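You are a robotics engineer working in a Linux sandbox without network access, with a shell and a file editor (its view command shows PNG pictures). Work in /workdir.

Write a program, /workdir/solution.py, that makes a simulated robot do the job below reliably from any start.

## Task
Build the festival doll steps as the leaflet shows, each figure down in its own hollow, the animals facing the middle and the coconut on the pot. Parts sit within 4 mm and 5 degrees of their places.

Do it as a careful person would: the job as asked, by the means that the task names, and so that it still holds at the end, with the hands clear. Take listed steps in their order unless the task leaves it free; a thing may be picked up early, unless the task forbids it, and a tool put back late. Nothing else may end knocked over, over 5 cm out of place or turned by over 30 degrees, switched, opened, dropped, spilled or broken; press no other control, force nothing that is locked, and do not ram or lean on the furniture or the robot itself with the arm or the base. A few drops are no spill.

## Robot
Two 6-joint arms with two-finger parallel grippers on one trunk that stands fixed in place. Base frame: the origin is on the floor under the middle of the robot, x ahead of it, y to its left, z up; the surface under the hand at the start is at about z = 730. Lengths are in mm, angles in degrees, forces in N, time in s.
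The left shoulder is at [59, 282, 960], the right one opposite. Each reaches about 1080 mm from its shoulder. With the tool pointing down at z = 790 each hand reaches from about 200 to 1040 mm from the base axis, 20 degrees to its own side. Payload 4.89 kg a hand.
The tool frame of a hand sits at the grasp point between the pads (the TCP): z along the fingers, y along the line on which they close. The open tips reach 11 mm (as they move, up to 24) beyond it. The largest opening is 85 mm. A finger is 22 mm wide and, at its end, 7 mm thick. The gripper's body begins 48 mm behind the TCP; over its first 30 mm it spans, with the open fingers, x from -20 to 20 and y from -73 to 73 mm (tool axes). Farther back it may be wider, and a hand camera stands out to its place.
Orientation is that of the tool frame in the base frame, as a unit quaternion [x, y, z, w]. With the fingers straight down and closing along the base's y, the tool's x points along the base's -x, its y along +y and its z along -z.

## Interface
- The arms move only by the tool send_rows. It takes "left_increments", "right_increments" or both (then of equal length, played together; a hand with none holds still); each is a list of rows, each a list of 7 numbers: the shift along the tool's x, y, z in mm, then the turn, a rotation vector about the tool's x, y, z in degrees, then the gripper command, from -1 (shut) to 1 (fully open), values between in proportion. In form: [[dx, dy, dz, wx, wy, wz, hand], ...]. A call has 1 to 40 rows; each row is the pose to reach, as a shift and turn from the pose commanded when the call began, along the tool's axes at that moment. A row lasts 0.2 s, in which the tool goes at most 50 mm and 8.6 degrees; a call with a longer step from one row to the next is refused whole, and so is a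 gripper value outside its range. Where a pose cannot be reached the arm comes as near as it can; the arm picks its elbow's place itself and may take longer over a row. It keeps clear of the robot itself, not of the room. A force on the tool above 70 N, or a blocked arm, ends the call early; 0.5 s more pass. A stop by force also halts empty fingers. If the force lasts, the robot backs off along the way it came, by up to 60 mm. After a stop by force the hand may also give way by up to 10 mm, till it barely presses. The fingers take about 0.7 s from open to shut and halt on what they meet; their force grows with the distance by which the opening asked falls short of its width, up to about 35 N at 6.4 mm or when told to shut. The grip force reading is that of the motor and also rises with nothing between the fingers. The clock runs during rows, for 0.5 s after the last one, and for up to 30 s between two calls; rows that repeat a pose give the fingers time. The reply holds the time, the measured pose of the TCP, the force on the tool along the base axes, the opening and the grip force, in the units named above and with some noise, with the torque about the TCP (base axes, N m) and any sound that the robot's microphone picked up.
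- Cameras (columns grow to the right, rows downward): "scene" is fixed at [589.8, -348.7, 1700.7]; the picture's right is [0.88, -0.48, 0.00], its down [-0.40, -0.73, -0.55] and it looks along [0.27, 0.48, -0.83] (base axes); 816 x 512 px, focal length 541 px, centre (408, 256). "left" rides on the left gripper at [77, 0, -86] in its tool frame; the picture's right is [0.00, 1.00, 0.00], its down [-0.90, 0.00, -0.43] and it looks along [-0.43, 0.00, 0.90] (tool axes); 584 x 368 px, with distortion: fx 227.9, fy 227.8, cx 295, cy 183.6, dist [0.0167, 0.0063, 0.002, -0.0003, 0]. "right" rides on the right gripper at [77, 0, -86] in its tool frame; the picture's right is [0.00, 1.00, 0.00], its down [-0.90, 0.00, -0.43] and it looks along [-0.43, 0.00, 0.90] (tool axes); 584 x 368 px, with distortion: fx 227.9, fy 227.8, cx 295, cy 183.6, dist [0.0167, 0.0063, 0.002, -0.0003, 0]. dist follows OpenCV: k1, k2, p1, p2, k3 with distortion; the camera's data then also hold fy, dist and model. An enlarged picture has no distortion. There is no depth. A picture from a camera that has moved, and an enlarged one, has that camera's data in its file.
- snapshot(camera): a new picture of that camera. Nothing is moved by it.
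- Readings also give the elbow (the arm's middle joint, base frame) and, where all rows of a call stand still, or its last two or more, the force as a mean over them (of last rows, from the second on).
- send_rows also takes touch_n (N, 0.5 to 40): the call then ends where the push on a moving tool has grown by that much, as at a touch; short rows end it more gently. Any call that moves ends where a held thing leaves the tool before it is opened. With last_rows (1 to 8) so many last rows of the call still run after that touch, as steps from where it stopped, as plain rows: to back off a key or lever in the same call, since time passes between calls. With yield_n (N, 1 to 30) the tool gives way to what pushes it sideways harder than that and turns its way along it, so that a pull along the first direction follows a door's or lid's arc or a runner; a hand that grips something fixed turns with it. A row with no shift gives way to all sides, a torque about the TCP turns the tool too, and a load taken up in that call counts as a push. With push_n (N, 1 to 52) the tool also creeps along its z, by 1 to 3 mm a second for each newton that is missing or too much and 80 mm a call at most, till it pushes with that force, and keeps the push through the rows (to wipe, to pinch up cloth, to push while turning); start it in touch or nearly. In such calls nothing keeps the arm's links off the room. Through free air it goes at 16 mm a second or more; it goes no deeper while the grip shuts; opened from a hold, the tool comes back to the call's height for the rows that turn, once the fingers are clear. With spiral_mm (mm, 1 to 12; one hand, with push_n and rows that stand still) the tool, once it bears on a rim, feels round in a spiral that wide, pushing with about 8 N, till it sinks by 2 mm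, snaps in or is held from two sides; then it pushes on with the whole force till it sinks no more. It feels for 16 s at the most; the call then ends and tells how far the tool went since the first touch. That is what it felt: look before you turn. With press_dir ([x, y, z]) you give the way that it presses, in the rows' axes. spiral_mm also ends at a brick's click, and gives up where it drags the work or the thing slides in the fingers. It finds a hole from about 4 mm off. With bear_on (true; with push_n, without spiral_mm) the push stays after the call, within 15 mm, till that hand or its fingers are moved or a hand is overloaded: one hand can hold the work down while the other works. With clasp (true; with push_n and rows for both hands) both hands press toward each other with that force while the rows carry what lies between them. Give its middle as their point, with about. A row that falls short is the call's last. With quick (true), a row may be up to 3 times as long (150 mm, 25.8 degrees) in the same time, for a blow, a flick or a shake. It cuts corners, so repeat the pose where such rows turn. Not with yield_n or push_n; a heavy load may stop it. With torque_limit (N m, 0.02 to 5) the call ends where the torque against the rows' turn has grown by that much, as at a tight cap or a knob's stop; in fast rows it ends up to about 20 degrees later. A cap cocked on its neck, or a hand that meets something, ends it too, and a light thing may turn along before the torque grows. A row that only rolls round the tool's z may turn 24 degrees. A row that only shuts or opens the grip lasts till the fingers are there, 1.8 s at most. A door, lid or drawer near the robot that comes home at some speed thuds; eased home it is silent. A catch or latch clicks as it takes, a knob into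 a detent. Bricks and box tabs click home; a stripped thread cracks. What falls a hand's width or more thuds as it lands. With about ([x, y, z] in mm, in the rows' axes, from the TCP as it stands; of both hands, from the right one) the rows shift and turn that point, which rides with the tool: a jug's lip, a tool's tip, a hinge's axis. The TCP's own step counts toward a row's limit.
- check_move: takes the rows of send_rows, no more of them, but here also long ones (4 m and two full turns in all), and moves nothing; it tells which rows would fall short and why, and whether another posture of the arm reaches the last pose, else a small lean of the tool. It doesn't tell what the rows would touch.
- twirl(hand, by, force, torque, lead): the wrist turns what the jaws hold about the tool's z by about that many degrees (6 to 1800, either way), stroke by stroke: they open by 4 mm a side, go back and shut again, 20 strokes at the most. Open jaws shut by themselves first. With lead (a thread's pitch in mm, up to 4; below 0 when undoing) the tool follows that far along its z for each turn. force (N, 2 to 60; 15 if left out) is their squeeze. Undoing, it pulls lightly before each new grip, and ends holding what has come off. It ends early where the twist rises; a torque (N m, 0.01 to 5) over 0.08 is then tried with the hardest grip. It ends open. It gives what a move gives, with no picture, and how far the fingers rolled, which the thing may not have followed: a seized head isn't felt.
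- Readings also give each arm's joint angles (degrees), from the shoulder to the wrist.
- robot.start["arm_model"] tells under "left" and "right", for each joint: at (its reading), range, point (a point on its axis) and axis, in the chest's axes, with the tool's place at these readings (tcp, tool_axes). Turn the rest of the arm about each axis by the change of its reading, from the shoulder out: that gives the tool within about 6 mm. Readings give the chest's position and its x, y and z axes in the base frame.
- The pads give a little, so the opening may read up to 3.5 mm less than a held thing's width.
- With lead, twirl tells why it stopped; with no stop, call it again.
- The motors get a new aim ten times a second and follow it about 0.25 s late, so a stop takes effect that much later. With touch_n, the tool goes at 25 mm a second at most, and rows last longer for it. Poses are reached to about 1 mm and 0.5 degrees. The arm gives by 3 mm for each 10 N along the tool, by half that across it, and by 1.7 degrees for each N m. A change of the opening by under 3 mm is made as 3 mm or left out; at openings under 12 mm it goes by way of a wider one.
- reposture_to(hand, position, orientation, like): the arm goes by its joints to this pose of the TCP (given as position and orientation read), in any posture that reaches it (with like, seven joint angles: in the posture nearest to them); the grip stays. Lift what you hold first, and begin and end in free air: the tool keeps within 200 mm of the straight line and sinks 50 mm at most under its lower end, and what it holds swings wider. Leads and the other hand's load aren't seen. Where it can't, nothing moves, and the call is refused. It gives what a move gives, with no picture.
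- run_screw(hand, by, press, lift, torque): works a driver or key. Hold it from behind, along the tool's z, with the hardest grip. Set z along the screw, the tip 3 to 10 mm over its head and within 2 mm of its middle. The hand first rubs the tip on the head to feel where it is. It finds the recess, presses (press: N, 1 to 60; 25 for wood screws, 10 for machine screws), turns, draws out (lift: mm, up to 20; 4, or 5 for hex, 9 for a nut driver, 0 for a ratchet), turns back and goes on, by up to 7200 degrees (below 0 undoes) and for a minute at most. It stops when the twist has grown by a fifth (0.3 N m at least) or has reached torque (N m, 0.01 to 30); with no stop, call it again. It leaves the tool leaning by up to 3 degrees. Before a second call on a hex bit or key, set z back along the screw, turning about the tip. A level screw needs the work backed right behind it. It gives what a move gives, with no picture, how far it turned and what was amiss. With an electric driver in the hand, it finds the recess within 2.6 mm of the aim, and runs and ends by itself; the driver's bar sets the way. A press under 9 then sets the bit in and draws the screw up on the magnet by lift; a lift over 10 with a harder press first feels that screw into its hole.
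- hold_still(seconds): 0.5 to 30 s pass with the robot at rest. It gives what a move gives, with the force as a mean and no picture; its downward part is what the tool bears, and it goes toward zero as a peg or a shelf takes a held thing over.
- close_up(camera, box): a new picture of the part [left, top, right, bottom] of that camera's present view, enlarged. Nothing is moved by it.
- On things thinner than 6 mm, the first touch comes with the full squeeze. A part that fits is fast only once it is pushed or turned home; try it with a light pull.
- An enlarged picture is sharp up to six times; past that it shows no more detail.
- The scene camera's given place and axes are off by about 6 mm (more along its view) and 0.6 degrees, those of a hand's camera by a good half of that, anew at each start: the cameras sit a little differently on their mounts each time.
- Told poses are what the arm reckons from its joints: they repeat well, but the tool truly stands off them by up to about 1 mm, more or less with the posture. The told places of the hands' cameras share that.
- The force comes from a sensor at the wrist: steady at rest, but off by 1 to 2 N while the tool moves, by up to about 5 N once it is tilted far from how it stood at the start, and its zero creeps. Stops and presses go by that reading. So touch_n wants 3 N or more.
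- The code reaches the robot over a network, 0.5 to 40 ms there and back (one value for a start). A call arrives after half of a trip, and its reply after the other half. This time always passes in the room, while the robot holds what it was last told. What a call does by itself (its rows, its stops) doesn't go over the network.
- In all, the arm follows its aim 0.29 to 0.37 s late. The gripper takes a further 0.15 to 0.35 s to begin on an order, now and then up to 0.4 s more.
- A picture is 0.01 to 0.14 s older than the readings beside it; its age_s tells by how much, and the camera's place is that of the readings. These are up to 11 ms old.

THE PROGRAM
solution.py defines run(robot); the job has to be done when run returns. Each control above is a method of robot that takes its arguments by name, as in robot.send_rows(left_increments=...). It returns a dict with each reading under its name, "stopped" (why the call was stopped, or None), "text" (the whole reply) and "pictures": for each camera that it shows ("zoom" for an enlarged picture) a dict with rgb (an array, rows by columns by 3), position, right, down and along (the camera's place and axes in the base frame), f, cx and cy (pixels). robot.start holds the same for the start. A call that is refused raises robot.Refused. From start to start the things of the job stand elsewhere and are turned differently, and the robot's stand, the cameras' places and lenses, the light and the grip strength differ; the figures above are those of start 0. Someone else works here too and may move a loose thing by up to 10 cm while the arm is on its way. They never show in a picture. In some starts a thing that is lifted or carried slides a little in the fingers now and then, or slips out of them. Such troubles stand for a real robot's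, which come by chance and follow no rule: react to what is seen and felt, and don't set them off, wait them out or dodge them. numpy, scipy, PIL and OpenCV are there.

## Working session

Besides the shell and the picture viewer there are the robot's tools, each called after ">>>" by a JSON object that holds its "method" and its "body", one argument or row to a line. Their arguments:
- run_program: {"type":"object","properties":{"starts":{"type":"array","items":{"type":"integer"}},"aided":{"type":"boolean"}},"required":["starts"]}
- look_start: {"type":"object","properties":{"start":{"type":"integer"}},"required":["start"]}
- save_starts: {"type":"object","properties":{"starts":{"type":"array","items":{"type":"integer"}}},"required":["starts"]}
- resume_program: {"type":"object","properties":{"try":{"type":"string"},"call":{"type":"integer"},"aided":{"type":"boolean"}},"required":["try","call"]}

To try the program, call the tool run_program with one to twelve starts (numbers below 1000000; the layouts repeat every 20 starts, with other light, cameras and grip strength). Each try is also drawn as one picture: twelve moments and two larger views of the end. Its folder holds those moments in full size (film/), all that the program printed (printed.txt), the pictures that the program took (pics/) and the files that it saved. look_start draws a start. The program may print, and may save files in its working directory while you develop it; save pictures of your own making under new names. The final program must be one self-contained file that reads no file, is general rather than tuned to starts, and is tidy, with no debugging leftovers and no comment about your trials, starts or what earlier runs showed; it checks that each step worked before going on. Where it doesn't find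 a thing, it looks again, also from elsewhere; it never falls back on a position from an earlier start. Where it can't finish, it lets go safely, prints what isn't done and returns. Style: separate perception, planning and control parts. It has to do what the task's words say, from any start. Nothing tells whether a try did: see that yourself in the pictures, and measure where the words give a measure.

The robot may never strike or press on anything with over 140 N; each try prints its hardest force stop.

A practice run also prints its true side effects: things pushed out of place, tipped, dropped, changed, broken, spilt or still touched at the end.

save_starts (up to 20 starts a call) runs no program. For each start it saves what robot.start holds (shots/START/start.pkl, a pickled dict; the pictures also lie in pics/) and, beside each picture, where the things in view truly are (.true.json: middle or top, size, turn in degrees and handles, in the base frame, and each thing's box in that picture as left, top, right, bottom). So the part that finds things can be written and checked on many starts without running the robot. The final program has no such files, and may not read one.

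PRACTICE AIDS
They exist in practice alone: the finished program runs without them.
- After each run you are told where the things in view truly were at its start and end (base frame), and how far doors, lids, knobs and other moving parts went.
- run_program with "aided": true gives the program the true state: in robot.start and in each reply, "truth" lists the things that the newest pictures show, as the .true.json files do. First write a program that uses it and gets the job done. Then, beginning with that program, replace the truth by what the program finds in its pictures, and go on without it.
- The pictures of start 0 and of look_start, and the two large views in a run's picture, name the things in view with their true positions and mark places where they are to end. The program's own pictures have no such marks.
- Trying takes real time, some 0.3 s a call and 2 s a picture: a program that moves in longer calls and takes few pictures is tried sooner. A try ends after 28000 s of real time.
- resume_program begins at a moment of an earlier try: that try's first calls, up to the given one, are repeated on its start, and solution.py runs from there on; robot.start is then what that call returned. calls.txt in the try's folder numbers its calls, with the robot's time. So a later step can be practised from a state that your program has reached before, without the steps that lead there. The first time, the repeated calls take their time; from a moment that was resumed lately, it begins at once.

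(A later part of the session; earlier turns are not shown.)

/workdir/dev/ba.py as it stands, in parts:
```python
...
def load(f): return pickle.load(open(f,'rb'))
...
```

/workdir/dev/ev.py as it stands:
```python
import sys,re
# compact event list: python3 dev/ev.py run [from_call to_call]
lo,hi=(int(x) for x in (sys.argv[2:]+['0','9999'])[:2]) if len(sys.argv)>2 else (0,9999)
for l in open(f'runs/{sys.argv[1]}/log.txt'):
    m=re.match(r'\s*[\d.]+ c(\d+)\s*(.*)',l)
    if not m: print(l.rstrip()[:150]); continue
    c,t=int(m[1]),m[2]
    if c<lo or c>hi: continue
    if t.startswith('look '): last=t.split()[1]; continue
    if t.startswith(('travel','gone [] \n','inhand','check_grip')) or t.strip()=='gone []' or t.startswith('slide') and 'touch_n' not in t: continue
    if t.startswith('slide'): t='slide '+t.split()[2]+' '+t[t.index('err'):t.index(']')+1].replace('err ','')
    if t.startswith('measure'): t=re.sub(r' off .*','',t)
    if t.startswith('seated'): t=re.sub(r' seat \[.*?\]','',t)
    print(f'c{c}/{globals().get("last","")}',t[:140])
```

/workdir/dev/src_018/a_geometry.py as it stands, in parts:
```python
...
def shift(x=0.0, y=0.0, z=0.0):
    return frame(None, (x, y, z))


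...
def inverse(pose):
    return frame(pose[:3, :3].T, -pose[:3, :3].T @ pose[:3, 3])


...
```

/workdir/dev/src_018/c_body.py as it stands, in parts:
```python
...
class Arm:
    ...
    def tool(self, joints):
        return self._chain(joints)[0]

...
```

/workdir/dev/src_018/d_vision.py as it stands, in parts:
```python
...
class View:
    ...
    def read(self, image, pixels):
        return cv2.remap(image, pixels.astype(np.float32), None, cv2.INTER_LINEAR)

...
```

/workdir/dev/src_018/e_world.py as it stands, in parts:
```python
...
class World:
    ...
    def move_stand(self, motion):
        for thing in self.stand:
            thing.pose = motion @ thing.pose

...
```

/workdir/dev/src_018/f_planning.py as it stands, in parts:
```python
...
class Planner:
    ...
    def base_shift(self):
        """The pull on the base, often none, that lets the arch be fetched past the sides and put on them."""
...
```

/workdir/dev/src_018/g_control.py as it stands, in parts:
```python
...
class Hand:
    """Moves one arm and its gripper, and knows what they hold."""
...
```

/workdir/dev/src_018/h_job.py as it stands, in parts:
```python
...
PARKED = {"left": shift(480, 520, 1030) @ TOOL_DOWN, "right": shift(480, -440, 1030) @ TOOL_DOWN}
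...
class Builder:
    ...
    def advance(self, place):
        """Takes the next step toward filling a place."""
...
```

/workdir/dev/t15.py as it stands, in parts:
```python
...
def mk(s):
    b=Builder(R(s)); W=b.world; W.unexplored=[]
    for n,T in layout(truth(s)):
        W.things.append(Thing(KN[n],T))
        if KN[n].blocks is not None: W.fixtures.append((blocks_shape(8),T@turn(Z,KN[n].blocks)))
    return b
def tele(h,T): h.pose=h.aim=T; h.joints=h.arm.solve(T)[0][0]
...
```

View /workdir/view/a.png

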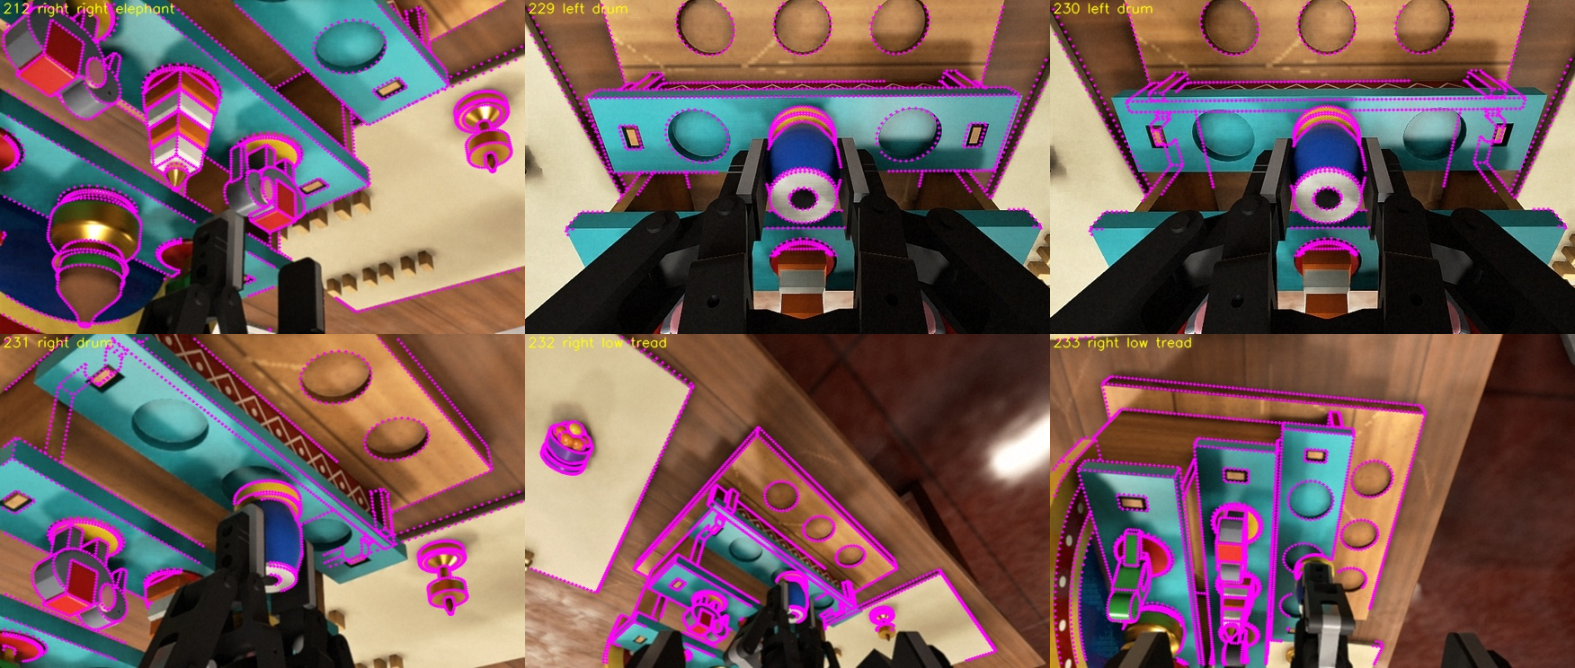

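```bash
cd /workdir; python3 dev/ev.py 018_start53 410 900 | grep -v "no basket is left" | cut -c1-150 | head -60; grep -h "seated apron" runs/01[5-8]*/log.txt | awk '{print $5,$6, $15,$16,$17,$18,$19,$20,$21}' | tr -d '[]' | awk '($1=="False") || ($4*$4+$5*$5+$6*$6>6) {print}' | head -20
```

```text
c410/165 seated right cow True 0.42 off [-1.3 -0.3 1.2 -0.1 -0.1 0.8] 
c410/165 ==== FILL basket cpu296
c410/165 reach left basket (872 37 776 t1 a60) w 32 g0.0
c412/166 locate basket True 0.57 [-0.8 0.3 -1.5 0.1 0.0 -0.4] (871.3 38.1 738.2 y33.2 l0.9) 
c414/167 slide True [-0.3 -0.2 -0.5 0.1 -0.1 -0.1]
c415/167 close True w31.9/32.0 [0.3, -0.2, 0.4]
c416/167 put
c416/167 PROVOKE basket 21 25
c420/167 TEXT heard: thud, thud, thud
c421/167 TROUBLE put the basket slipped out of the fingers
c421/167 search
c431/175 MISSING ['base']
c431/175 MISSING ['basket']
c436/179 MISSING ['base']
c436/179 gone [] apr0.53
c436/179 MISSING ['basket']
c442/183 MISSING ['base']
c442/183 gone [] apr0.41 sid0.41
c442/183 MISSING ['basket']
c453/191 gone [] apr0.45
c453/191 MISSING ['basket']
c458/195 gone [] apr0.44
c458/195 MISSING ['basket']
c464/199 gone [] apr0.32 sid0.48
c464/199 MISSING ['basket']
c474/207 MISSING ['base']
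c474/207 MISSING ['basket']
c479/211 MISSING ['base']
c479/211 gone [] apr0.31
c479/211 MISSING ['basket']
c485/215 MISSING ['base']
c485/215 gone [] apr0.32 sid0.24
c485/215 MISSING ['basket']
c497/223 gone [] cow0.55
c497/223 MISSING ['basket']
c502/227 MISSING ['basket']
c507/231 MISSING ['basket']
c507/231 TROUBLE search the basket could not be found again
c507/231 ==== FILL left lamp cpu528
c507/231 reach left lamp (704 -92 786 t0 a71) w 26 g0.0
c510/232 locate lamp True 0.71 [-0.3 -0.5 -2.2 -0.2 -0.0 -1.3] (703.6 -91.9 737.0 y-74.0 l0.1) 
c512/233 slide True [-0.4 -0.6 0.1 -0.1 0.3 -0.2]
c513/233 close True w25.5/26.0 [-0.3, -0.8, 0.4]
c514/233 put
c516/234 measure [1, 1] 0.58 0.59 held [0.2 -0.6 0.2 0.0 0.1 0.6] seat [-0.6 -0.4 -0.6 -0.3 -0.8 -0.2]
c517/234 slide False [0.8 -0.2 5.7 0.1 0.1 -0.1]
c517/234 insert True
c520/235 seated left lamp True 0.61 off [0.0 -0.1 0.1 -0.3 0.5 -0.7] 
c520/235 ==== FILL right lamp cpu537
c520/235 reach left lamp (790 -146 786 t10 a-21) w 26 g0.1
c522/236 locate lamp True 0.7 [0.9 -0.4 -2.7 -0.1 0.1 -4.9] (792.6 -147.2 736.6 y-126.2 l0.2) 
c524/237 slide True [-0.4 -0.3 0.5 0.1 -0.1 -0.3]
c525/237 close True w25.5/26.0 [0.3, 0.1, 1.2]
c526/237 put
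c528/238 measure [1, 1] 0.57 0.39 held [-0.3 -0.2 0.6 0.2 -0.3 -0.6] seat [1.2 -0.4 0.1 -0.1 -0.3 -0.0]
c529/238 slide False [0.1 0.2 6.2 0.1 -0.3 -0.2]
c529/238 insert True
c532/239 seated right lamp True 0.65 off [-0.4 0.2 0.8 -0.4 0.0 -0.4] 
c532/239 inspect
c534/240 seated left side True 0.49 off [-0.2 0.5 0.9 0.5 -0.4 0.4] true[-0.4  0.7 -0.1]y-4.0
True 0.39 0.1 -1.9 2.2 0.6 -0.0 0.1 true
True 0.66 -0.0 0.3 -2.5 -0.0 -0.0 0.2 true-0.2
True 0.49 0.1 1.3 -5.4 0.8 -0.2 0.0 true
True 0.43 0.1 0.4 -5.7 -0.5 0.1 -0.1 true-0.7
True 0.65 0.2 -0.1 -3.2 -0.3 -0.1 -0.1 true-1.
True 0.42 0.2 0.3 -6.2 -0.6 -0.5 -0.0 true-0.6
True 0.38 0.0 0.4 -6.0 0.3 -0.1 0.2 true-0.5
True 0.67 0.8 0.5 -6.2 0.1 -0.1 -0.3 true-0.7
True 0.39 0.1 -0.4 -6.7 0.2 0.2 0.2 true-0.3
True 0.49 0.7 -0.5 -6.0 -0.0 -0.3 -0.0 true-0.4
True 0.67 0.4 0.3 -3.6 0.3 -0.0 0.2 true-1.
True None 4.9 6.7 -2.8 0.4 -0.4 -6.0 true-5.
True None 3.3 1.6 -2.2 -0.5 -0.2 -1.2 true-3.
True None 0.0 -1.2 -2.5 -0.5 -0.3 0.5 true-1.5
```

```bash
cd /workdir; grep "seated apron" runs/01[5-8]*/log.txt | sed 's/seat \[[^]]*\]//; s/runs\///; s/log.txt://' | cut -c1-140 | awk '{$2=""; print}' | tail -62
```

```text
016_start20/  c109 seated apron True 0.65 off [0.4 -1.7 0.1 0.1 0.7 -0.4] true[-0.6 1.4 0.2]y-87.0
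016_start21/  c234 seated apron True 0.39 off [0.1 -1.9 2.2 0.6 -0.0 0.1] true[ 0.6 -6.5 11.5]y-89.0
016_start23/  c113 seated apron True 0.43 off [0.5 0.1 1.9 -0.6 -0.3 -0.0] true[ -0.5 -14.5 12.7]y-91.0
016_start24/  c104 seated apron True 0.66 off [-0.0 0.3 -2.5 -0.0 -0.0 0.2] true[-0.2 -0.7 2.2]y-86.0
016_start26/  c93 seated apron True 0.72 off [0.2 0.3 -2.0 0.5 -0.1 0.1] true[ 0.1 -1. 0.5]y-90.0
016_start27/  c115 seated apron True 0.41 off [-0.0 1.0 1.2 -0.7 -0.1 -0.1] true[ 0. -20.6 11.6]y-92.0
016_start28/  c120 seated apron True 0.36 off [1.2 -0.5 1.7 -0.8 -0.4 -0.1] true[ -1.9 -18.5 11.6]y-93.0
016_start29/  c117 seated apron True 0.49 off [0.1 1.3 -5.4 0.8 -0.2 0.0] true[ 0. -0.1 6. ]y-93.0
016_start29/  c173 seated apron True 0.54 off [0.4 -1.0 -2.0 -0.6 -0.1 0.3] true[-0.5 0.7 2.6]y-93.0
016_start31/  c108 seated apron True 0.43 off [0.1 0.4 -5.7 -0.5 0.1 -0.1] true[-0.7 -1.1 3.9]y-91.0
016_start31/  c122 seated apron True 0.65 off [0.2 -0.1 -3.2 -0.3 -0.1 -0.1] true[-1. -1.5 1.5]y-91.0
016_start31/  c141 seated apron True 0.42 off [0.2 0.3 -6.2 -0.6 -0.5 -0.0] true[-0.6 -1.9 4.6]y-91.0
016_start31/  c155 seated apron True 0.38 off [0.0 0.4 -6.0 0.3 -0.1 0.2] true[-0.5 -1.2 4.4]y-91.0
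016_start31/  c169 seated apron True 0.67 off [0.8 0.5 -6.2 0.1 -0.1 -0.3] true[-0.7 -2.1 4.6]y-91.0
016_start31/  c183 seated apron True 0.39 off [0.1 -0.4 -6.7 0.2 0.2 0.2] true[-0.3 -0.1 5.1]y-91.0
016_start31/  c197 seated apron True 0.49 off [0.7 -0.5 -6.0 -0.0 -0.3 -0.0] true[-0.4 0.6 4.7]y-91.0
016_start31/  c211 seated apron True 0.45 off [1.1 0.4 -1.3 0.4 0.1 -0.5] true[-0.8 -1.3 7.4]y-92.0
016_start36/  c94 seated apron True 0.67 off [0.4 0.3 -3.6 0.3 -0.0 0.2] true[-1. -0. 3.2]y-91.0
016_start36/  c108 seated apron True 0.67 off [0.3 0.1 -2.3 -0.5 -0.0 0.2] true[-0.8 -1.1 2.1]y-91.0
017_start41/  c126 seated apron True 0.46 off [0.6 -0.0 -1.4 -0.0 -0.3 0.2] true[-0.8 -1.7 0.1]y-89.0
017_start41/  c341 seated apron True None off [1.2 -0.6 -2.1 0.1 -0.1 -0.1] true[-0.7 -1. 0.3]y-89.0
017_start42/  c113 seated apron True 0.57 off [0.8 0.3 -0.8 0.2 -0.2 0.2] true[-0.4 -0.6 0.5]y-80.0
017_start42/  c324 seated apron True 0.28 off [0.5 0.1 -0.3 0.4 -0.1 -0.4] true[-0.2 -0.3 0.1]y-80.0
017_start43/  c116 seated apron True 0.51 off [-0.1 -0.0 -0.5 -0.1 0.1 0.2] true[-0.4 0.3 1.3]y-91.0
017_start44/  c108 seated apron True 0.47 off [-0.0 -0.1 -1.0 -0.2 0.5 0.0] true[-0.4 -1.3 1.4]y-86.0
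017_start44/  c356 seated apron True 0.36 off [-0.1 -0.4 -0.6 -0.1 0.8 -0.0] true[-1.3 -0.9 0.9]y-86.0
017_start45/  c113 seated apron True 0.5 off [0.2 0.1 -0.8 -0.1 -0.2 -0.2] true[-0.8 -0.4 -0.1]y-89.0
017_start45/  c343 seated apron True None off [0.5 -0.9 -2.0 -0.1 -0.7 0.1] true[-0.8 0.3 0.7]y-89.0
017_start46/  c97 seated apron True 0.52 off [0.3 -0.0 -0.9 -0.2 -0.4 0.1] true[-0. -0.5 1.7]y-90.0
017_start46/  c346 seated apron True None off [1.1 -0.2 -1.7 -0.1 -0.6 -0.3] true[-1.4 -0.1 2.2]y-90.0
017_start47/  c113 seated apron True 0.47 off [0.5 0.0 -0.2 0.5 -0.2 -0.0] true[-0.1 -1.8 -1.4]y-92.0
017_start47/  c346 seated apron True 0.29 off [-0.2 -0.8 0.1 0.6 0.7 0.5] true[-0.7 0.3 -1.5]y-92.0
017_start49/  c105 seated apron True 0.44 off [-0.3 -0.6 -0.6 -0.3 -0.4 0.0] true[-0. -1. -0.3]y-94.0
017_start49/  c334 seated apron True None off [0.2 -0.6 -0.8 -0.1 -0.3 -0.1] true[-0.2 -0.8 -0.1]y-94.0
018_start50/  c107 seated apron True 0.46 off [0.1 -0.6 -1.7 -0.6 0.2 -0.1] true[-0.7 0.2 1.3]y-95.0
018_start50/  c355 seated apron True None off [-1.1 -0.2 -1.7 -0.7 0.3 0.7] true[1.3 0.6 1.3]y-95.0
018_start50/1558.5  seated apron True None off [0.2 -0.4 -1.1 -0.4 0.6 -0.1] true[-1.6 -0.3 0. ]y-95.0
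018_start52/  c124 seated apron True 0.5 off [0.3 -0.5 -0.5 -0.1 -0.4 0.1] true[-0.1 -0.1 -0.7]y-93.0
018_start52/1497.6  seated apron True None off [1.0 0.3 -1.3 -0.1 -0.2 -0.0] true[-1.1 -0. 0.4]y-93.0
018_start52/1706.7  seated apron True None off [0.9 0.1 -1.1 0.1 0.4 0.1] true[-1.1 0.1 -0.2]y-93.0
018_start53/  c105 seated apron True 0.52 off [0.9 0.3 -1.8 0.1 -0.3 0.3] true[-0.6 -1. 2.8]y-95.0
018_start53/1367.2  seated apron True None off [4.9 6.7 -2.8 0.4 -0.4 -6.0] true[-5. -7.9 3.7]y-94.0
018_start53/3571.7  seated apron True 0.28 off [-0.5 -0.9 0.6 0.4 2.1 0.2] true[-0.3 -0.4 0.4]y-94.0
018_start54/  c108 seated apron True 0.48 off [0.5 -0.3 -1.2 -0.5 -0.4 0.1] true[-0.2 -1.1 0.2]y-90.0
018_start54/1264.8  seated apron True None off [0.6 0.2 -1.1 -0.5 -0.2 0.0] true[ 0.1 -0.8 0.7]y-90.0
018_start55/  c104 seated apron True 0.5 off [0.8 0.3 -1.4 -0.5 -0.5 -0.1] true[-0.1 -0.8 1.2]y-93.0
018_start55/  c285 seated apron True None off [3.3 1.6 -2.2 -0.5 -0.2 -1.2] true[-3. -2.5 2.1]y-93.0
018_start55/2130.3  seated apron True 0.3 off [-0.1 -0.4 0.3 0.4 2.4 0.4] true[-0.3 -0.3 -0.2]y-93.0
018_start56/  c167 seated apron True 0.46 off [-0.2 -0.8 -0.3 -0.5 0.2 -0.1] true[ 0.1 -0.2 -0.3]y-91.0
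018_start57/  c111 seated apron True 0.48 off [0.1 -0.6 -1.2 -0.7 -0.5 -0.2] true[-0.8 0.4 2.5]y-90.0
018_start57/2307.3  seated apron True None off [0.0 -1.2 -2.5 -0.5 -0.3 0.5] true[-1.5 1. 3.3]y-90.0
018_start58/  c115 seated apron True 0.44 off [0.3 -0.4 -0.7 -0.4 -0.4 -0.0] true[-0.4 0.6 -0.7]y-87.0
018_start58/1742.4  seated apron True None off [0.7 -0.6 -1.0 0.0 -0.7 0.1] true[-0.6 0.6 -0.5]y-87.0
018_start59/  c187 seated apron True 0.53 off [-0.0 -0.1 -0.3 -0.2 0.2 -0.1] true[-1.3 -1.1 -0.6]y-88.0
018_start59/1426.5  seated apron True 0.45 off [0.2 -0.2 -0.6 0.0 0.1 -0.0] true[-1.2 -1.2 0.2]y-88.0
018_start59/1460.5  seated apron True 0.49 off [0.2 -0.2 -0.6 0.1 0.2 -0.0] true[-1.5 -1.1 0. ]y-88.0
018_start59/1667.8  seated apron True 0.46 off [0.2 -0.1 -0.5 0.2 0.1 0.0] true[-1.3 -1.5 0.1]y-88.0
```

```bash
cd /workdir; grep "parrot\|PROVOKE\|TROUBLE" runs/018_start52/log.txt | sed 's/seat \[[^]]*\]//' | cut -c1-150 | grep -v "discover\|FILL\|reach\|locate"; tail -30 runs/018_start52/printed.txt | cut -c1-200 | head -5; ls runs/018_start52
```

```text
 202.6 c90    PROVOKE apron 14 17
 211.9 c95    TROUBLE put the apron slipped out of the fingers
 344.6 c146   PROVOKE tread 1 13
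 351.6 c151   TROUBLE put the tread slipped out of the fingers
 451.9 c186   PROVOKE tread 12 16
 460.6 c191   TROUBLE put the tread slipped out of the fingers
 639.8 c255   seated left parrot True 0.53  off [-0.3 -0.4 0.6 -0.3 -0.1 -0.1] true[ 0.4 -0.7 -2.2]y89.0
 676.1 c268   seated right parrot True 0.29  off [0.6 -0.5 2.3 0.0 0.0 -1.3] true[ 0.2 -2.3 -0.6]y-95.0
 734.1 c290   PROVOKE tower 14 17
 743.7 c295   TROUBLE put the tower slipped out of the fingers
1016.0 c404   PROVOKE cow 6 28
1033.6 c409   TROUBLE put the cow slipped out of the fingers
1497.6 c575  seated left parrot True 0.54  off [1.0 -0.9 -0.5 0.2 0.3 0.7] true[ 0.1 -1.3 -2.1]y89.0
1497.6 c576  seated right parrot False 0.26  off [0.5 -0.0 2.3 0.8 0.4 -1.1] true[ 0.7 -3.8 -2. ]y-95.0
1667.8 c645   seated right parrot True 0.53  off [0.8 3.3 3.1 0.3 0.2 0.8] true[ 0.1 -3.1 -4.5]y-94.0
1667.8 c645   TROUBLE put the parrot does not sit right
1698.4 c661   seated right parrot True 0.5  off [-0.4 -0.1 -0.2 -0.0 -0.1 -2.9] true[ 0.9 -1.2 -1.3]y-101.0
1706.7 c672  seated left parrot True 0.49  off [1.5 -1.1 -1.1 0.2 0.0 0.9] true[-0.5 -0.5 -1.8]y89.0
1706.7 c673  seated right parrot True 0.51  off [-1.9 -0.7 0.5 0.6 -0.4 -4.6] true[ 2.2 -1.4 -2.5]y-101.0
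apron: the apron slipped out of the fingers
middle tread: the tread slipped out of the fingers
top tread: the tread slipped out of the fingers
tower: the tower slipped out of the fingers
right cow: the cow slipped out of the fingers
calls.txt
film
film.png
log.txt
ov
pics
printed.txt
solution.py
```

```bash
cd /workdir; python3 dev/ev.py 018_start52 256 270 | cut -c1-170;  python3 dev/ev.py 018_start52 576 665 | cut -c1-170
```

```text
c258/103 locate parrot True 0.62 [0.3 1.1 -0.6 -0.3 -0.0 -1.2] (874.3 -86.5 738.7 y1.4 l0.4) true[-1.1 -0.3 -0.7]y1.0
c260/104 slide True [-0.3 -0.2 -0.4 0.0 0.0 0.1]
c261/104 close True w15.6/13.8 [-0.2, 1.8, -1.3]
c262/104 put
c264/105 measure [1, 1] 0.57 0.46 held [-0.1 -1.4 -1.0 -2.1 -0.2 2.1] seat [0.9 -0.7 -1.6 -0.0 0.1 -0.2]
c265/105 slide False [0.1 -0.3 7.6 -0.1 -0.1 -0.2]
c265/105 insert True
c268/106 seated right parrot True 0.29 off [0.6 -0.5 2.3 0.0 0.0 -1.3] true[ 0.2 -2.3 -0.6]y-95.0
c268/106 ==== FILL coconut cpu213
c268/106 reach left coconut (701 -211 775 t0 a16) w 26.6 g1.0
c270/107 locate coconut True 0.61 [-1.3 1.8 0.7 -0.0 0.1 -0.2] (700.0 -209.5 740.4 y162.0 l0.1) 
c576/241 seated right parrot False 0.26 off [0.5 -0.0 2.3 0.8 0.4 -1.1] true[ 0.7 -3.8 -2. ]y-95.0
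c577/242 seated coconut True 0.65 off [-1.6 0.0 1.9 -0.1 0.6 1.4] 
c578/243 seated tower True 0.5 off [0.1 -0.6 0.5 -0.2 -0.6 -0.4] true[-0.3  0.1 -2.1]y86.0
c579/244 seated left elephant True 0.52 off [-0.1 -0.1 0.6 -0.2 -0.5 -0.3] true[ 0.1 -0.6 -1.6]y-92.0
c580/245 seated right elephant True 0.5 off [-0.2 0.3 1.0 -0.7 -0.2 0.3] true[-0.6 -0.5 -2.2]y86.0
c581/246 seated drum True 0.6 off [-0.7 1.1 2.9 -0.2 -0.5 0.1] true[ 2.4 -0.7 -4.7]y-83.0
c582/247 seated left cow True 0.52 off [0.4 0.4 -0.1 -0.8 -0.8 -0.0] true[-0.5  0.2 -2.2]y88.0
c583/248 seated right cow True 0.52 off [-1.0 -1.0 1.4 0.1 -1.0 2.0] 
c584/249 seated basket True 0.49 off [-0.6 0.4 1.5 0.4 0.9 2.0] 
c585/250 seated left lamp True 0.52 off [0.1 0.3 1.1 0.0 0.6 0.4] 
c586/251 seated right lamp True 0.61 off [-0.3 0.7 1.4 0.1 0.5 -0.5] 
c586/251 ==== FILL right parrot cpu535
c586/251 search
c596/259 MISSING ['base']
c596/259 discover parrot (874.9 294.3 868.6 y-92.8 l7.7) 0.57 true[ 1.4 -1.  -3.7]y-95.0
c596/259 examine
c605/263 discover parrot (875.2 294.0 866.7 y-95.2 l8.3) 0.46 true[ 0.1 -0.4 -1.8]y-95.0
c605/263 reach left parrot (855 278 916 t61 a9) w 21.4 g6.9
c608/264 locate parrot True 0.53 [-1.8 0.1 0.2 0.1 -0.5 -2.2] (873.4 294.1 866.8 y-97.4 l8.4) true[ 2.2 -0.4 -1.9]y-95.0
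c610/265 slide True [-0.1 0.6 0.3 -0.2 0.1 0.2]
c611/265 close False w0.0/21.4 [1.0, 3.0, -2.9]
c613/265 TROUBLE reach_for the parrot was not gripped
c613/265 search
c623/273 MISSING ['base']
c623/273 discover parrot (870.8 294.2 868.5 y-64.0 l0.9) 0.38 true[ 4.  -1.5 -5.5]y-64.0
c623/273 examine
c632/277 discover parrot (875.1 293.4 864.2 y-63.2 l0.5) 0.43 true[ 0.  -0.4 -1.2]y-64.0
c632/277 reach left parrot (870 302 919 t30 a-63) w 13.8 g2.7
c635/278 locate parrot True 0.62 [-0.4 0.5 0.9 0.1 -0.0 0.2] (874.8 293.9 865.1 y-63.0 l0.5) true[ 0.4 -0.9 -2.1]y-64.0
c636/279 gone [] pot0.55
c637/279 slide True [0.4 0.3 -0.1 0.1 -0.0 0.3]
c638/279 close True w14.0/13.8 [0.9, 2.9, -0.4]
c639/279 put
c641/280 measure [1, 1] 0.59 0.36 held [-0.6 0.0 0.5 -2.8 1.0 -1.1] seat [0.4 0.6 0.7 0.3 0.6 0.3]
c642/280 slide False [0.2 -0.5 7.0 0.1 -0.0 -0.1]
c642/280 insert True
c645/281 seated right parrot True 0.53 off [0.8 3.3 3.1 0.3 0.2 0.8] true[ 0.1 -3.1 -4.5]y-94.0
c645/281 TROUBLE put the parrot does not sit right
c645/281 reach left parrot (865 288 915 t52 a11) w 21.4 g4.0
c647/282 locate parrot True 0.53 [-2.4 -2.9 -2.7 -0.1 0.2 -1.7] (873.7 294.1 864.8 y-93.9 l0.5) true[ 2.4 -0.3 -1.8]y-94.0
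c649/283 slide True [-0.1 0.3 -0.3 0.1 0.1 -0.1]
c650/283 close True w21.6/21.4 [0.9, 2.8, -1.6]
c651/283 put
c653/284 measure [1, 1] 0.52 0.36 held [4.1 -0.2 -0.1 -1.9 -1.2 1.6] seat [-1.0 -0.9 -0.1 -0.0 0.3 -0.0]
c656/286 measure [1, 1] 0.51 0.51 held [-2.8 -0.0 0.5 -1.6 2.4 6.3] seat [0.1 0.1 0.1 -0.0 -0.0 -0.0]
c657/286 slide False [0.1 -0.1 6.6 0.1 -0.2 0.2]
c657/286 insert True
c661/288 seated right parrot True 0.5 off [-0.4 -0.1 -0.2 -0.0 -0.1 -2.9] true[ 0.9 -1.2 -1.3]y-101.0
c661/288 inspect
c664/289 seated left side True 0.64 off [-0.5 0.5 0.4 0.4 0.3 0.2] true[ 0.7 -0.4 -1.5]y-3.0
c665/290 seated right side True 0.29 off [1.4 -1.2 -0.4 -0.6 -0.4 -0.2] true[-0.8 -0.2 -1.7]y-3.0
```

```bash
cd /workdir; cat > dev/t50.py <<'EOF'
import glob,re
for f in sorted(glob.glob('runs/01[3-9]_*/log.txt')+glob.glob('runs/02*/log.txt')):
    L=open(f).read().split('\n')
    for i,l in enumerate(L):
        if 'slipped out' in l and not any('PROVOKE' in x for x in L[max(0,i-8):i]):
            j=max(k for k in range(i) if ' close True' in L[k]); r=max(k for k in range(j) if ' reach ' in L[k])
            t0=float(L[j][:6]); t1=float(l[:6])
            nxt=next((x for x in L[i:i+60] if 'discover' in x and l.split('the ')[1].split()[0] in x),'')
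            st=[x.split('STOPPED')[1][:22] for x in L[j:i] if 'STOPPED' in x]
            print(f[5:16], ' '.join(L[r].split()[3:11]), 'dt%.0f'%(t1-t0), [x.split()[2] for x in L[j+1:i] if len(x.split())>2 and x.split()[2] not in('TEXT','check_grip','look')], st, ' '.join(nxt.split()[4:9]))
EOF
python3 dev/t50.py | cut -c1-230
```

```text
014_start17 left tread (830 531 768 t0 a-16) w dt6 ['slide', 'put', 'STOPPED'] [' stopped in row 13 (le'] 
014_start5/ left side (910 551 827 t10 a-94) w dt3 ['slide', 'put', 'STOPPED'] [' stopped in row 5 (lef'] 
016_start21 left side (942 515 818 t0 a-145) w dt6 ['slide', 'put', 'STOPPED'] [' stopped in row 7 (lef'] (875.0 510.9 836.1 y50.2 l114.1)
016_start21 left tread (694 131 1064 t90 a-120) w dt45 ['slide', 'put', 'travel', 'travel', 'inhand', 'measure', 'slide', 'slide', 'inhand', 'measure', 'slide', 'slide', 'inhand', 'measure', 'slide', 'slide', 'inhand', 'measure', 
016_start21 left tread (808 175 827 t35 a2) w dt3 ['STOPPED'] [' stopped in row 3 (lef'] (832.4 211.2 806.2 y-179.1 l37.4)
016_start21 left tread (815 181 830 t37 a1) w dt42 ['slide', 'put', 'travel', 'travel', 'inhand', 'measure', 'slide', 'slide', 'inhand', 'measure', 'slide', 'slide', 'inhand', 'measure', 'slide', 'slide', 'inhand', 'measure', 'sli
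016_start21 left tread (693 134 1062 t91 a-120) w dt48 ['slide', 'put', 'travel', 'travel', 'inhand', 'measure', 'slide', 'slide', 'inhand', 'measure', 'slide', 'slide', 'inhand', 'measure', 'slide', 'slide', 'inhand', 'measure', 
016_start23 left tread (685 136 1041 t90 a-120) w dt47 ['slide', 'put', 'travel', 'travel', 'inhand', 'measure', 'slide', 'slide', 'inhand', 'measure', 'slide', 'slide', 'inhand', 'measure', 'slide', 'slide', 'inhand', 'measure', 
016_start26 left parrot (784 15 790 t19 a-136) w dt6 ['slide', 'put', 'STOPPED'] [' stopped in row 9 (lef'] (745.5 67.3 748.7 y94.0 l103.8)
016_start26 left parrot (750 444 773 t16 a-174) w dt4 ['slide', 'set_down', 'STOPPED'] [' stopped in row 1 (lef'] (737.4 443.3 756.1 y56.5 l103.3)
016_start27 left tread (686 135 1040 t90 a-120) w dt19 ['slide', 'put', 'travel', 'STOPPED', 'inhand', 'measure'] [' stopped in row 17 (le'] (771.6 231.8 800.3 y-2.1 l159.7)
016_start31 left tread (664 531 769 t0 a-131) w dt19 ['slide', 'put', 'travel', 'inhand', 'measure', 'slide', 'slide', 'inhand', 'measure', 'STOPPED'] [' stopped in row 11 (le'] (758.0 228.2 779.6 y178.1 l1.8)
016_start36 left tread (671 511 769 t0 a-137) w dt3 ['STOPPED'] [' stopped in row 3 (lef'] (674.3 540.8 738.1 y-5.4 l0.6)
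016_start36 left tread (677 571 768 t1 a-8) w dt7 ['slide', 'put', 'STOPPED'] [' stopped in row 18 (le'] (833.4 210.0 853.4 y179.3 l144.1)
017_start43 left tread (736 485 766 t0 a-141) w dt6 ['slide', 'put', 'STOPPED'] [' stopped in row 12 (le'] (885.0 400.4 759.6 y-117.5 l167.2)
017_start44 left tread (828 519 760 t0 a-78) w dt26 ['slide', 'put', 'travel', 'travel', 'inhand', 'measure', 'slide', 'slide', 'insert', 'travel', 'inhand', 'measure', 'STOPPED'] [' stopped in row 8 (lef'] (850.4 223.4 818.0 y4.0
017_start46 left tread (737 511 766 t0 a-146) w dt6 ['slide', 'put', 'STOPPED'] [' stopped in row 11 (le'] (826.0 422.8 787.0 y-4.0 l25.4)
018_start50 left coconut (706 454 769 t30 a63) w dt3 ['STOPPED'] [' stopped in row 3 (lef'] (748.8 454.6 750.9 y150.4 l86.6)
018_start56 left tower (887 -20 784 t21 a10) w dt7 ['slide', 'put', 'STOPPED'] [' stopped in row 8 (lef'] (780.8 -97.1 755.4 y58.8 l101.5)
018_start56 left drum (720 -40 780 t0 a102) w dt6 ['slide', 'put', 'STOPPED'] [' stopped in row 8 (lef'] (697.8 -29.9 739.2 y-103.4 l0.4)
018_start57 left parrot (701 18 972 t80 a-34) w dt14 ['slide', 'put', 'travel', 'inhand', 'measure', 'STOPPED', 'inhand', 'measure'] [' stopped in row 1 (lef'] (900.9 280.6 866.5 y38.5 l15.3)
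```

```bash
cd /workdir; cat dev/dl.py; cat dev/t34.py; cat dev/par.sh; cat dev/ed.py; cat src/c_body.py
```

```text
import glob,pickle,time,sys,os
for f in sorted(glob.glob('src/*.py')):
    if f[4]<=os.environ.get('UPTO','z'): exec(compile(open(f).read(),f,'exec'))
sys.path.insert(0,'dev'); from mont import mont
np.set_printoptions(suppress=True,linewidth=200,precision=2)
STARTS=[0,1,3,5,8,10,15,18]
def data(s): return pickle.load(open(sorted(glob.glob(f'runs/0[01][09]_start{s}/data.pkl'))[-1],'rb'))
def camof(k): return 'scene' if k.startswith('scene') else 'right' if k in('wideR','figs','figs0','figs1','figsB') or k.startswith('cr') else 'left'
def mkview(D,k,C=None):
    p=D[k]; c=camof(k); parts=[]
    for h,q in zip(('left','right'),p['q']):
        A=Arm(h); parts.append((gripper(85,h!=c),A.tool(q)[0]))
        if h!=c: parts.append((A.solids(q),np.eye(4)))
    return View(c,p,(C or {}).get(c,np.eye(4)),parts)
def draw(v,items,z=1,others=()):
    im=cv2.resize(np.clip(v.rgb[...,::-1]*(230/np.percentile(v.rgb.max(2),97)),0,255).astype('u1'),None,fx=z,fy=z,interpolation=cv2.INTER_CUBIC)
    for k,(s,T) in enumerate(items):
        i,_=s.seen_edges(carry(inverse(T),v.eye)); P=carry(T,s.edge_points[i]); P=P[v.shows(P,[x for j,x in enumerate(items) if j!=k]+list(others))]
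        for u in (v.project(P)+.5)*z: im[int(u[1]),int(u[0])]=(255,0,255); im[int(u[1]),int(u[0])-1]=(255,255,255)
    return im
SH={}
def shp(n):
    if n not in SH: SH[n]=tray_shape(270) if n=='trayL' else tray_shape(300) if n=='trayR' else globals()[n+'_shape']()
    return SH[n]
def layout(tr):
    g=lambda n:sorted([x for x in tr if n in x['name']],key=lambda x:x['centre'][0])
    P=lambda t,z,d=90:shift(*t['centre'][:2],z)@turn(Z,t['yaw']+d)
    L=[('base',P(g('base')[0],730))]+[('tread',P(t,738)) for t in g('tread')]+[('side',P(t,738,0)) for t in g('side')]+[('apron',P(g('apron')[0],738)),('arch',P(g('arch')[0],738))]
    t=g('tread'); a=np.array(t[2]['centre'])-t[0]['centre']; F=shift(*t[2]['centre'][:2],730)@turn(Z,t[2]['yaw']+90); L.append(('trayL',F@shift(-11.5,-2,0)))
    A=L[7][1]; L.append(('trayR',A@shift(-140.5,0,-8)))
    for x,row in((-265,'elephant drum lamp pot coconut'),(-180,'parrot - cow lamp elephant'),(-90.5,'basket tower parrot cow -')):
        for y,n in zip((120,60,0,-60,-120),row.split()):
            if n!='-': L.append((n,A@shift(x,y,0)@turn(Z,180 if n=='elephant' else 30 if n=='basket' else 0)))
    return L
KN={k.name:k for k in globals().values() if isinstance(k,Kind)} if False else {k.name:k for k in list(globals().values()) if type(k).__name__=='Kind'}
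class FR:
    class Refused(Exception): pass
    def __init__(s): s.start=pickle.load(open('shots/0/start.pkl','rb'))
def restore(st):
    b=Builder(FR()); W=b.world; W.unexplored=[]
    W.things=[Thing(KN[n],T.copy()) for n,T in st['things']]
    for p,i in zip(W.places,st['places']): p.thing=None if i is None else W.things[i]
    W.fixtures+= [(blocks_shape(8),T) for T in st['blocks']]; b.eyes.corrections=dict(st['corr']); b.eyes.gains.update(st.get('gains',{}))
    for n,(T,q,w,o,l,g) in st['hands'].items():
        h=b.hands[n]; h.pose=h.aim=T; h.joints=q; h.width=w; h.opening=o; h.load=None if l is None else W.things[l]; h.grasp=g and Grasp(*(tuple(g)+(16,))[:5])
    return b
def rv(run,n,corr=None,gains=None):
    d=pickle.load(open(f'{run}/ov/{n:03d}.pkl','rb')); st=d['state']; c=d['camera']; T=d['told']
    parts=[(gripper(round(h[2])+1,k!=c),h[0]) for k,h in st['hands'].items()]+[(Arm(k).solids(h[1]),np.eye(4)) for k,h in st['hands'].items() if k!=c]
    v=View(c,dict(rgb=d['rgb'],right=T[:3,0],down=T[:3,1],along=T[:3,2],position=T[:3,3],f=d['f'],cx=d['c'][0]+.5,cy=d['c'][1]+.5),(corr or st['corr'])[c],(gains or st.get('gains') or {}).get(c,np.ones(3)),parts); v.state=st
    return v
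def looks(run): return [(int(l.split()[3]),l.split()[4]) for l in open(run+'/log.txt') if ' look ' in l]
def endstate(run): return pickle.load(open(run+'/ov/state_end.pkl','rb'))
# mock-robot test of recovery planning: python3 dev/t34.py seed0 seed1 [kind]
exec(open('dev/t15.py').read().split("if __name__")[0])
TR=[]
def send(s,poses,rest=2,**g):
    T=poses[-1]
    if g.get('touch_n') and s.load: T=shift(0,0,6 if s.mode=='put' else 8)@T
    q,ok=s.arm.solve(poses)
    if not ok.all(): TR.append('UNREACH')
    tele(s,T); s.width=s.opening if s.opening else s.want
    if s.load: s.load.pose=s.pose@inverse(s.grasp.pose)
    return True
Hand.send=send; Hand.check_grip=lambda s:None
Perception.look=lambda *a,**k:None; Perception.locate=Perception.locate_held=Perception.locate_placed=lambda *a:True; Perception.gone=lambda *a:[]; Perception.measure=lambda *a:(True,True)
def wrapb(n,f):
    g=getattr(Builder,n)
    def w(s,*a): f(s,*a); return g(s,*a)
    setattr(Builder,n,w)
def _r(s,h,t,g): h.want=g.width; TR.append(f'{h.name[0]}:{t.kind.name[:3]}{desc(t.pose@g.pose)}/g{g.cost:.0f}')
wrapb('reach_for',_r); wrapb('put',lambda s,h,p,seat:(setattr(h,'mode','put'),TR.append('PUT'+desc(seat@h.grasp.pose)))); wrapb('set_down',lambda s,h,p:(setattr(h,'mode','sd'),TR.append(f'SD{lean(p):.0f}'))); wrapb('hand_over',lambda *a:TR.append('HO'))
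_lg=Hand.let_go
def lg(h,*a):
    t=h.load; _lg(h,*a)
    if t.kind.is_figure and lean(t.pose)>20 and t.middle[2]<800: t.pose=shift(*t.middle)@frame(t.pose[:3,:3])@turn(Z,np.random.uniform(-7,7))@frame(t.pose[:3,:3].T)@shift(*-t.middle)@t.pose
Hand.let_go=lg; Builder.inspect=lambda s:None
_j=join_ways
def join_ways(*a):
    t=time.time(); r=_j(*a); TR.append(f'J{r and len(r)}/{time.time()-t:.0f}s'); return r
def scenario(seed,kname=None):
    rng=np.random.default_rng(seed); b=mk(int(rng.integers(20))); W,P=b.world,b.planner
    for h in b.hands.values(): tele(h,PARKED[h.name])
    W.move_stand(shift(*P.base_shift())); b.base_is_near=True
    k=rng.choice([i for i,p in enumerate(W.places) if kname in (None,p.kind.name) or kname=='fig' and p.kind.is_figure]); pl=W.places[k]
    for p in W.places[:k]: t=W.loose(p.kind)[rng.integers(len(W.loose(p.kind)))]; t.pose=W.seat(p); p.thing=t
    t=W.loose(pl.kind)[0]; a,c=t.middle,W.seat(pl)[:3,3]; W.things.remove(t); relief=W.relief(); room=Room(W.obstacles())
    for _ in range(3000):
        if _%300==0: r=rng.integers(1,len(t.kind.rests)) if rng.random()<.85 else 0
        if not t.kind.is_figure and t.kind is not TREAD: r=[i for i,x in enumerate(t.kind.rests) if x[2,3]<5 and i][rng.integers(2 if t.kind is not APRON else 1)]
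        m=a+(c-a)*rng.random()+rng.normal(size=3)*(35+_/30); T=turn(Z,rng.uniform(0,360))@t.kind.rests[r]@turn(Z,rng.uniform(0,360)*(t.kind.fold==0)); T[:2,3]+=m[:2]-carry(T,t.kind.shape.middle)[:2]
        pts=carry(T,t.kind.shape.face_points); z=relief(pts); zc=float(relief(m[None])[0]); T[2,3]+=zc
        if (abs(z-zc)<1).mean()>.8 and room.gaps(pts+(zc+.7)*Z,3).min()>0 and 650<m[0]<1000: break
    else: return None
    t.pose=T; W.things.append(t); others=[x for x in W.loose(pl.kind) if x is not t]
    for x in others: W.things.remove(x)
    return b,pl,t
if __name__=='__main__':
  for seed in range(int(sys.argv[1]),int(sys.argv[2])):
    sc=scenario(seed,(sys.argv+[None])[3])
    if not sc: continue
    b,pl,t=sc; TR.clear(); t0=time.time(); d=f'{seed} {pl.name} {t.middle.round().astype(int)} l{lean(t.pose):.0f}'; n=0
    Builder.search=lambda s,t:s.world.add(t)
    for i in range(14):
        if pl.thing or n>2: break
        try: b.advance(pl)
        except Trouble as e: TR.append('!'+str(e).replace('the ','')); n+=1
    print('ok  ' if pl.thing else 'FAIL',d,' '.join(TR),f'{time.time()-t0:.0f}s',flush=True)
#!/bin/sh
# par.sh script a b c [args]
export OMP_NUM_THREADS=1 OPENBLAS_NUM_THREADS=1; s=$1; a=$2; b=$3; c=$4; shift 4
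timeout 560 python3 $s $a $b $* > /tmp/a.txt 2>&1 &
timeout 560 python3 $s $b $c $* > /tmp/b.txt 2>&1; wait; cat /tmp/a.txt /tmp/b.txt | cut -c1-200
def sub(f,a,b):
    import glob
    f=glob.glob(f'src/{f}*')[0]; s=open(f).read(); assert s.count(a)==1,(f,a,s.count(a)); open(f,'w').write(s.replace(a,b))


# =============================================================================
# Model of the robot
# =============================================================================

FULL_OPENING = 85.2
CAMERA_ON_TOOL = frame(np.array([[0, 1, 0], [-0.9024, 0, -0.431], [-0.431, 0, 0.9024]]).T, (77, 0, -87))
TOOL_DOWN = turn(Y, 180)


def fingertip(width):
    """How far the finger tips reach beyond the TCP at this opening."""
    return np.sqrt(57.5 ** 2 - (37 - (85.4 - width) / 2) ** 2) - 33.3


@functools.cache
def gripper(width, with_camera=True):
    """The hand at this opening, in the tool frame."""
    y, tip = width / 2, fingertip(width)
    knuckle = np.interp(width, (0, 34, 85), (61, 66, 74))
    pad = box(-11, 11, y, y + 7, tip - 37.5, tip)
    backing = np.vstack([box(-11, 11, y + 6, y + 8, tip - 40, tip - 4), box(-11, 11, y + 6, y + 13, tip - 40, tip - 12)])
    follower = np.vstack([box(-14, 14, y + 2, y + 14, tip - 52, tip - 38), box(-14, 14, y + 20, y + 32, tip - 56, tip - 44)])
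    links = np.vstack([box(-20, 20, y + 2, y + 32, tip - 56, tip - 50), box(-20, 20, 8, knuckle, -85, -60)])
    finger = [pad, backing, follower, links]
    palm = np.vstack([box(-20, 20, -22, 22, -47, -45), lathe([(40, -88), (42, -175)], 12)])
    camera = [box(60, 99, -14, 14, -118, -76), box(0, 62, -14, 14, -125, -100), box(-56, -30, -22, 22, -125, -75)]
    return Solids(finger + [part * (1, -1, 1) for part in finger] + [palm] + (camera if with_camera else []))


@functools.cache
def gripper_points(width):
    solids = gripper(width)
    fine, coarse = solids.surface(8)[0], solids.surface(16)[0]
    rims = np.vstack([along(a, b, 6 if index < 8 else 18) for index, a, b, _, _ in solids.edges()])
    rims = rims[solids.gap(rims) > -0.1]
    return np.vstack([fine[fine[:, 2] > -30], coarse[coarse[:, 2] <= -30], rims, np.unique(solids.corners, axis=0)])


class Arm:
    """Kinematics of one arm, in the elbow-up posture. Its six joint angles come in rows."""

    UPPER, FORE, SIDEWAYS, WRIST, HAND = 425.0, 392.2, 134.0, 100.0, 242.0
    LOWEST = np.array([-100, -60, 9, -55, 18, -171])
    HIGHEST = np.array([100, 100, 145, 255, 162, 171])

    def __init__(self, name):
        self.name = name
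        self.side = 1 if name == "left" else -1
        self.shoulder = np.array([60.0, 420.0 * self.side, 960.0])

    def _chain(self, joints):
        swing, lift, elbow, pitch, bend, roll = np.radians(np.atleast_2d(joints)).T[..., None]
        out = X * np.cos(swing) - self.side * Y * np.sin(swing)
        inward = -self.side * np.cross(Z, out)

        def ray(angle):
            return out * np.sin(angle) + Z * np.cos(angle)

        at_elbow = self.shoulder + 7 * inward + self.UPPER * ray(lift)
        at_wrist = at_elbow + self.FORE * ray(lift + elbow)
        at_bend = at_wrist + (self.SIDEWAYS - 7) * inward
        link = ray(lift + elbow - pitch + np.pi / 2)
        centre = at_bend + self.WRIST * link
        z = -ray(lift + elbow - pitch) * np.sin(bend) + inward * np.cos(bend)
        x = -link * np.cos(roll) + self.side * np.cross(z, link) * np.sin(roll)
        tool = np.tile(np.eye(4), (len(z), 1, 1))
        tool[:, :3] = np.stack([x, np.cross(z, x), z, centre + self.HAND * z], axis=2)
        rods = [(self.shoulder + 138 * inward, at_elbow + 131 * inward, 60), (at_elbow, at_wrist, 45),
                (at_wrist - 15 * inward, at_bend, 45), (at_bend - 15 * link, centre, 45), (centre - 20 * z, centre + 60 * z, 45)]
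        return tool, rods

    def tool(self, joints):
        return self._chain(joints)[0]

    def balls(self, joints):
        """Centres (for each row of angles) and radii of balls that fill the links."""
        centres, radii = [], []
        for a, b, radius in self._chain(joints)[1]:
            for share in np.linspace(0, 1, int(np.linalg.norm(b[0] - a[0]) / 40) + 2):
                centres.append(a + share * (b - a))
                radii.append(radius + 3)
        return np.stack(centres, axis=1), np.array(radii, float)

    def solids(self, joints):
        knob = ball(0, 0, 0, 1.05)[::2]
        return Solids([np.vstack([a + radius * knob, b + radius * knob]) for a, b, radius in self._chain(joints)[1]])

    def solve(self, poses):
        """Joint angles for tool poses, and which of the poses can be reached."""
        poses = np.reshape(poses, (-1, 4, 4))
        x, z = poses[:, :3, 0], poses[:, :3, 2]
        centre = poses[:, :3, 3] - self.HAND * z - self.shoulder
        radius = np.maximum(np.hypot(centre[:, 0], centre[:, 1]), self.SIDEWAYS)
        yaw = np.arctan2(centre[:, 1], centre[:, 0]) + self.side * np.arcsin(self.SIDEWAYS / radius)
        out = np.c_[np.cos(yaw), np.sin(yaw), 0 * yaw]
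        across = np.cross(Z, out)
        link = unit(np.cross(z, across))
        ahead, up = dot(centre - self.WRIST * link, out), (centre - self.WRIST * link)[:, 2]
        elbow = np.arccos(np.clip((ahead ** 2 + up ** 2 - self.UPPER ** 2 - self.FORE ** 2) / (2 * self.UPPER * self.FORE), -1, 1))
        lift = np.arctan2(ahead, up) - np.arctan2(self.FORE * np.sin(elbow), self.UPPER + self.FORE * np.cos(elbow))
        pitch = lift + elbow + np.pi / 2 - np.arctan2(dot(link, out), link[:, 2])
        bend = np.arccos(np.clip(-self.side * dot(z, across), -1, 1))
        roll = self.side * np.arctan2(dot(np.cross(link, x), z), -dot(link, x))
        joints = np.degrees(np.c_[-self.side * yaw, lift, elbow, pitch, bend, roll])
        joints[:, 3] = wrap(joints[:, 3] - 100) + 100
        return joints, ((joints > self.LOWEST) & (joints < self.HIGHEST)).all(1)

    def strain(self, joints):
        """A cost that grows toward the end of the arm's reach and the limits of its wrist."""
        return (np.maximum(30 - joints[:, 2], 0) / 8) ** 2 + (np.maximum(np.abs(joints[:, 4] - 90) - 50, 0) / 12) ** 2 \
            + (np.maximum(np.abs(joints[:, 5]) - 150, 0) / 12) ** 2
```

```bash
cd /workdir; cat > dev/t51.py <<'EOF'
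# carry paths: min x of load, heights
exec(open('dev/t34.py').read().split("if __name__")[0].replace("def scenario","def scenario_"))
_tr=Hand.travel
def travel(h,c):
    if h.load:
        J=np.vstack([np.linspace(a,b,30) for a,b in zip(c,c[1:])]); T=h.arm.tool(J)@inverse(h.grasp.pose); m=T[:,:3,:3]@h.load.kind.shape.middle+T[:,:3,3]
        k=m[:,0].argmin()
        print(' ',h.load.kind.name,len(c),'from',m[0].round(),'to',m[-1].round(),'minx',m[k].round(),'maxz %.0f'%m[:,2].max(),'len %.0f'%np.linalg.norm(np.diff(m,axis=0),axis=1).sum())
    _tr(h,c)
Hand.travel=travel
for s in map(int,sys.argv[1:]):
    b=mk(s); W,P=b.world,b.planner
    for h in b.hands.values(): tele(h,PARKED[h.name])
    W.move_stand(shift(*P.base_shift())); b.base_is_near=True; print(s)
    for pl in W.places:
        for i in range(6):
            if not pl.thing: b.advance(pl)
EOF
sed -n 1,40p dev/t15.py | cut -c1-220; python3 dev/t51.py 3 8
```

```text
exec(open('dev/dl.py').read())
class R: 
    def __init__(s,k): s.start=pickle.load(open(f'shots/{k}/start.pkl','rb'))
def truth(s):
    import json; T={}
    for c in ('scene','left','right'):
        for t in json.load(open(f'shots/{s}/pics/000_{c}.true.json'))['things']: T[(t['name'],tuple(t['centre']))]=t
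    return list(T.values())
KN['trayL']=BOARD_TRAY; KN['trayR']=FIGURE_TRAY
def mk(s):
    b=Builder(R(s)); W=b.world; W.unexplored=[]
    for n,T in layout(truth(s)):
        W.things.append(Thing(KN[n],T))
        if KN[n].blocks is not None: W.fixtures.append((blocks_shape(8),T@turn(Z,KN[n].blocks)))
    return b
def tele(h,T): h.pose=h.aim=T; h.joints=h.arm.solve(T)[0][0]
def desc(T): z=T[:3,2]; return f't{np.degrees(np.arccos(-z[2])):.0f}'
def sim(s,verbose=True):
    b=mk(s); W,P=b.world,b.planner; out=[]
    for h in b.hands.values(): tele(h,PARKED[h.name])
    pull=P.base_shift(); W.move_stand(shift(*pull)); out.append(f'pull{np.linalg.norm(pull):.0f}')
    def go(h,T):
        t=time.time(); r=P.route(h,T,.08)
        if r is None: o=P.other(h); (o.load or tele(o,PARKED[o.name])); r=P.route(h,T,.08) or P.route(h,T,.04)
        tele(h,T)
        if h.load: h.load.pose=T@inverse(h.grasp.pose)
        return ('!NOROUTE' if r is None else str(len(r)))+(f'[{time.time()-t:.0f}s]' if time.time()-t>2 else '')
    for pl in W.places:
        t0=time.time(); txt=pl.name.replace(' ','_')+':'
        for k in range(6):
            h=next((h for h in b.hands.values() if h.load),None)
            if h is None:
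                c=P.choose_pick(pl,W.loose(pl.kind))
                if c is None: txt+='!NOPICK'; break
                h,th,g=c; h.width=h.opening=P.opening_for(h,th,g); txt+=f'{h.name[0]}{desc(th.pose@g.pose)}c{P.take_costs(h,th,[g])[0]:.0f}r'+go(h,th.pose@g.pose@shift(0,0,-g.back))
                h.width=g.width; h.load,h.grasp=th,g; tele(h,shift(0,0,LIFT)@th.pose@g.pose); continue
            seat,cost=P.choose_seat(h,pl); rg=cost>25 and P.choose_regrasp(h,h.load,h.grasp,P.onward_costs(pl,h.load)); th=h.load
            if rg and rg[1] is None:
                txt+='>SPOT'+go(h,shift(0,0,LIFT)@rg[0]@h.grasp.pose); th.pose=rg[0]; h.load=None; tele(h,rg[0]@h.grasp.pose@shift(0,0,-h.grasp.back))
            elif rg:Traceback (most recent call last):
  File "/workdir/dev/t51.py", line 2, in <module>
    exec(open('dev/t34.py').read().split("if __name__")[0].replace("def scenario","def scenario_"))
    ~~~~^^^^^^^^^^^^^^^^^^^^^^^^^^^^^^^^^^^^^^^^^^^^^^^^^^^^^^^^^^^^^^^^^^^^^^^^^^^^^^^^^^^^^^^^^^^
  File "<string>", line 2
    exec(open('dev/t15.py').read().split("
                                         ^
SyntaxError: unterminated string literal (detected at line 2)
```

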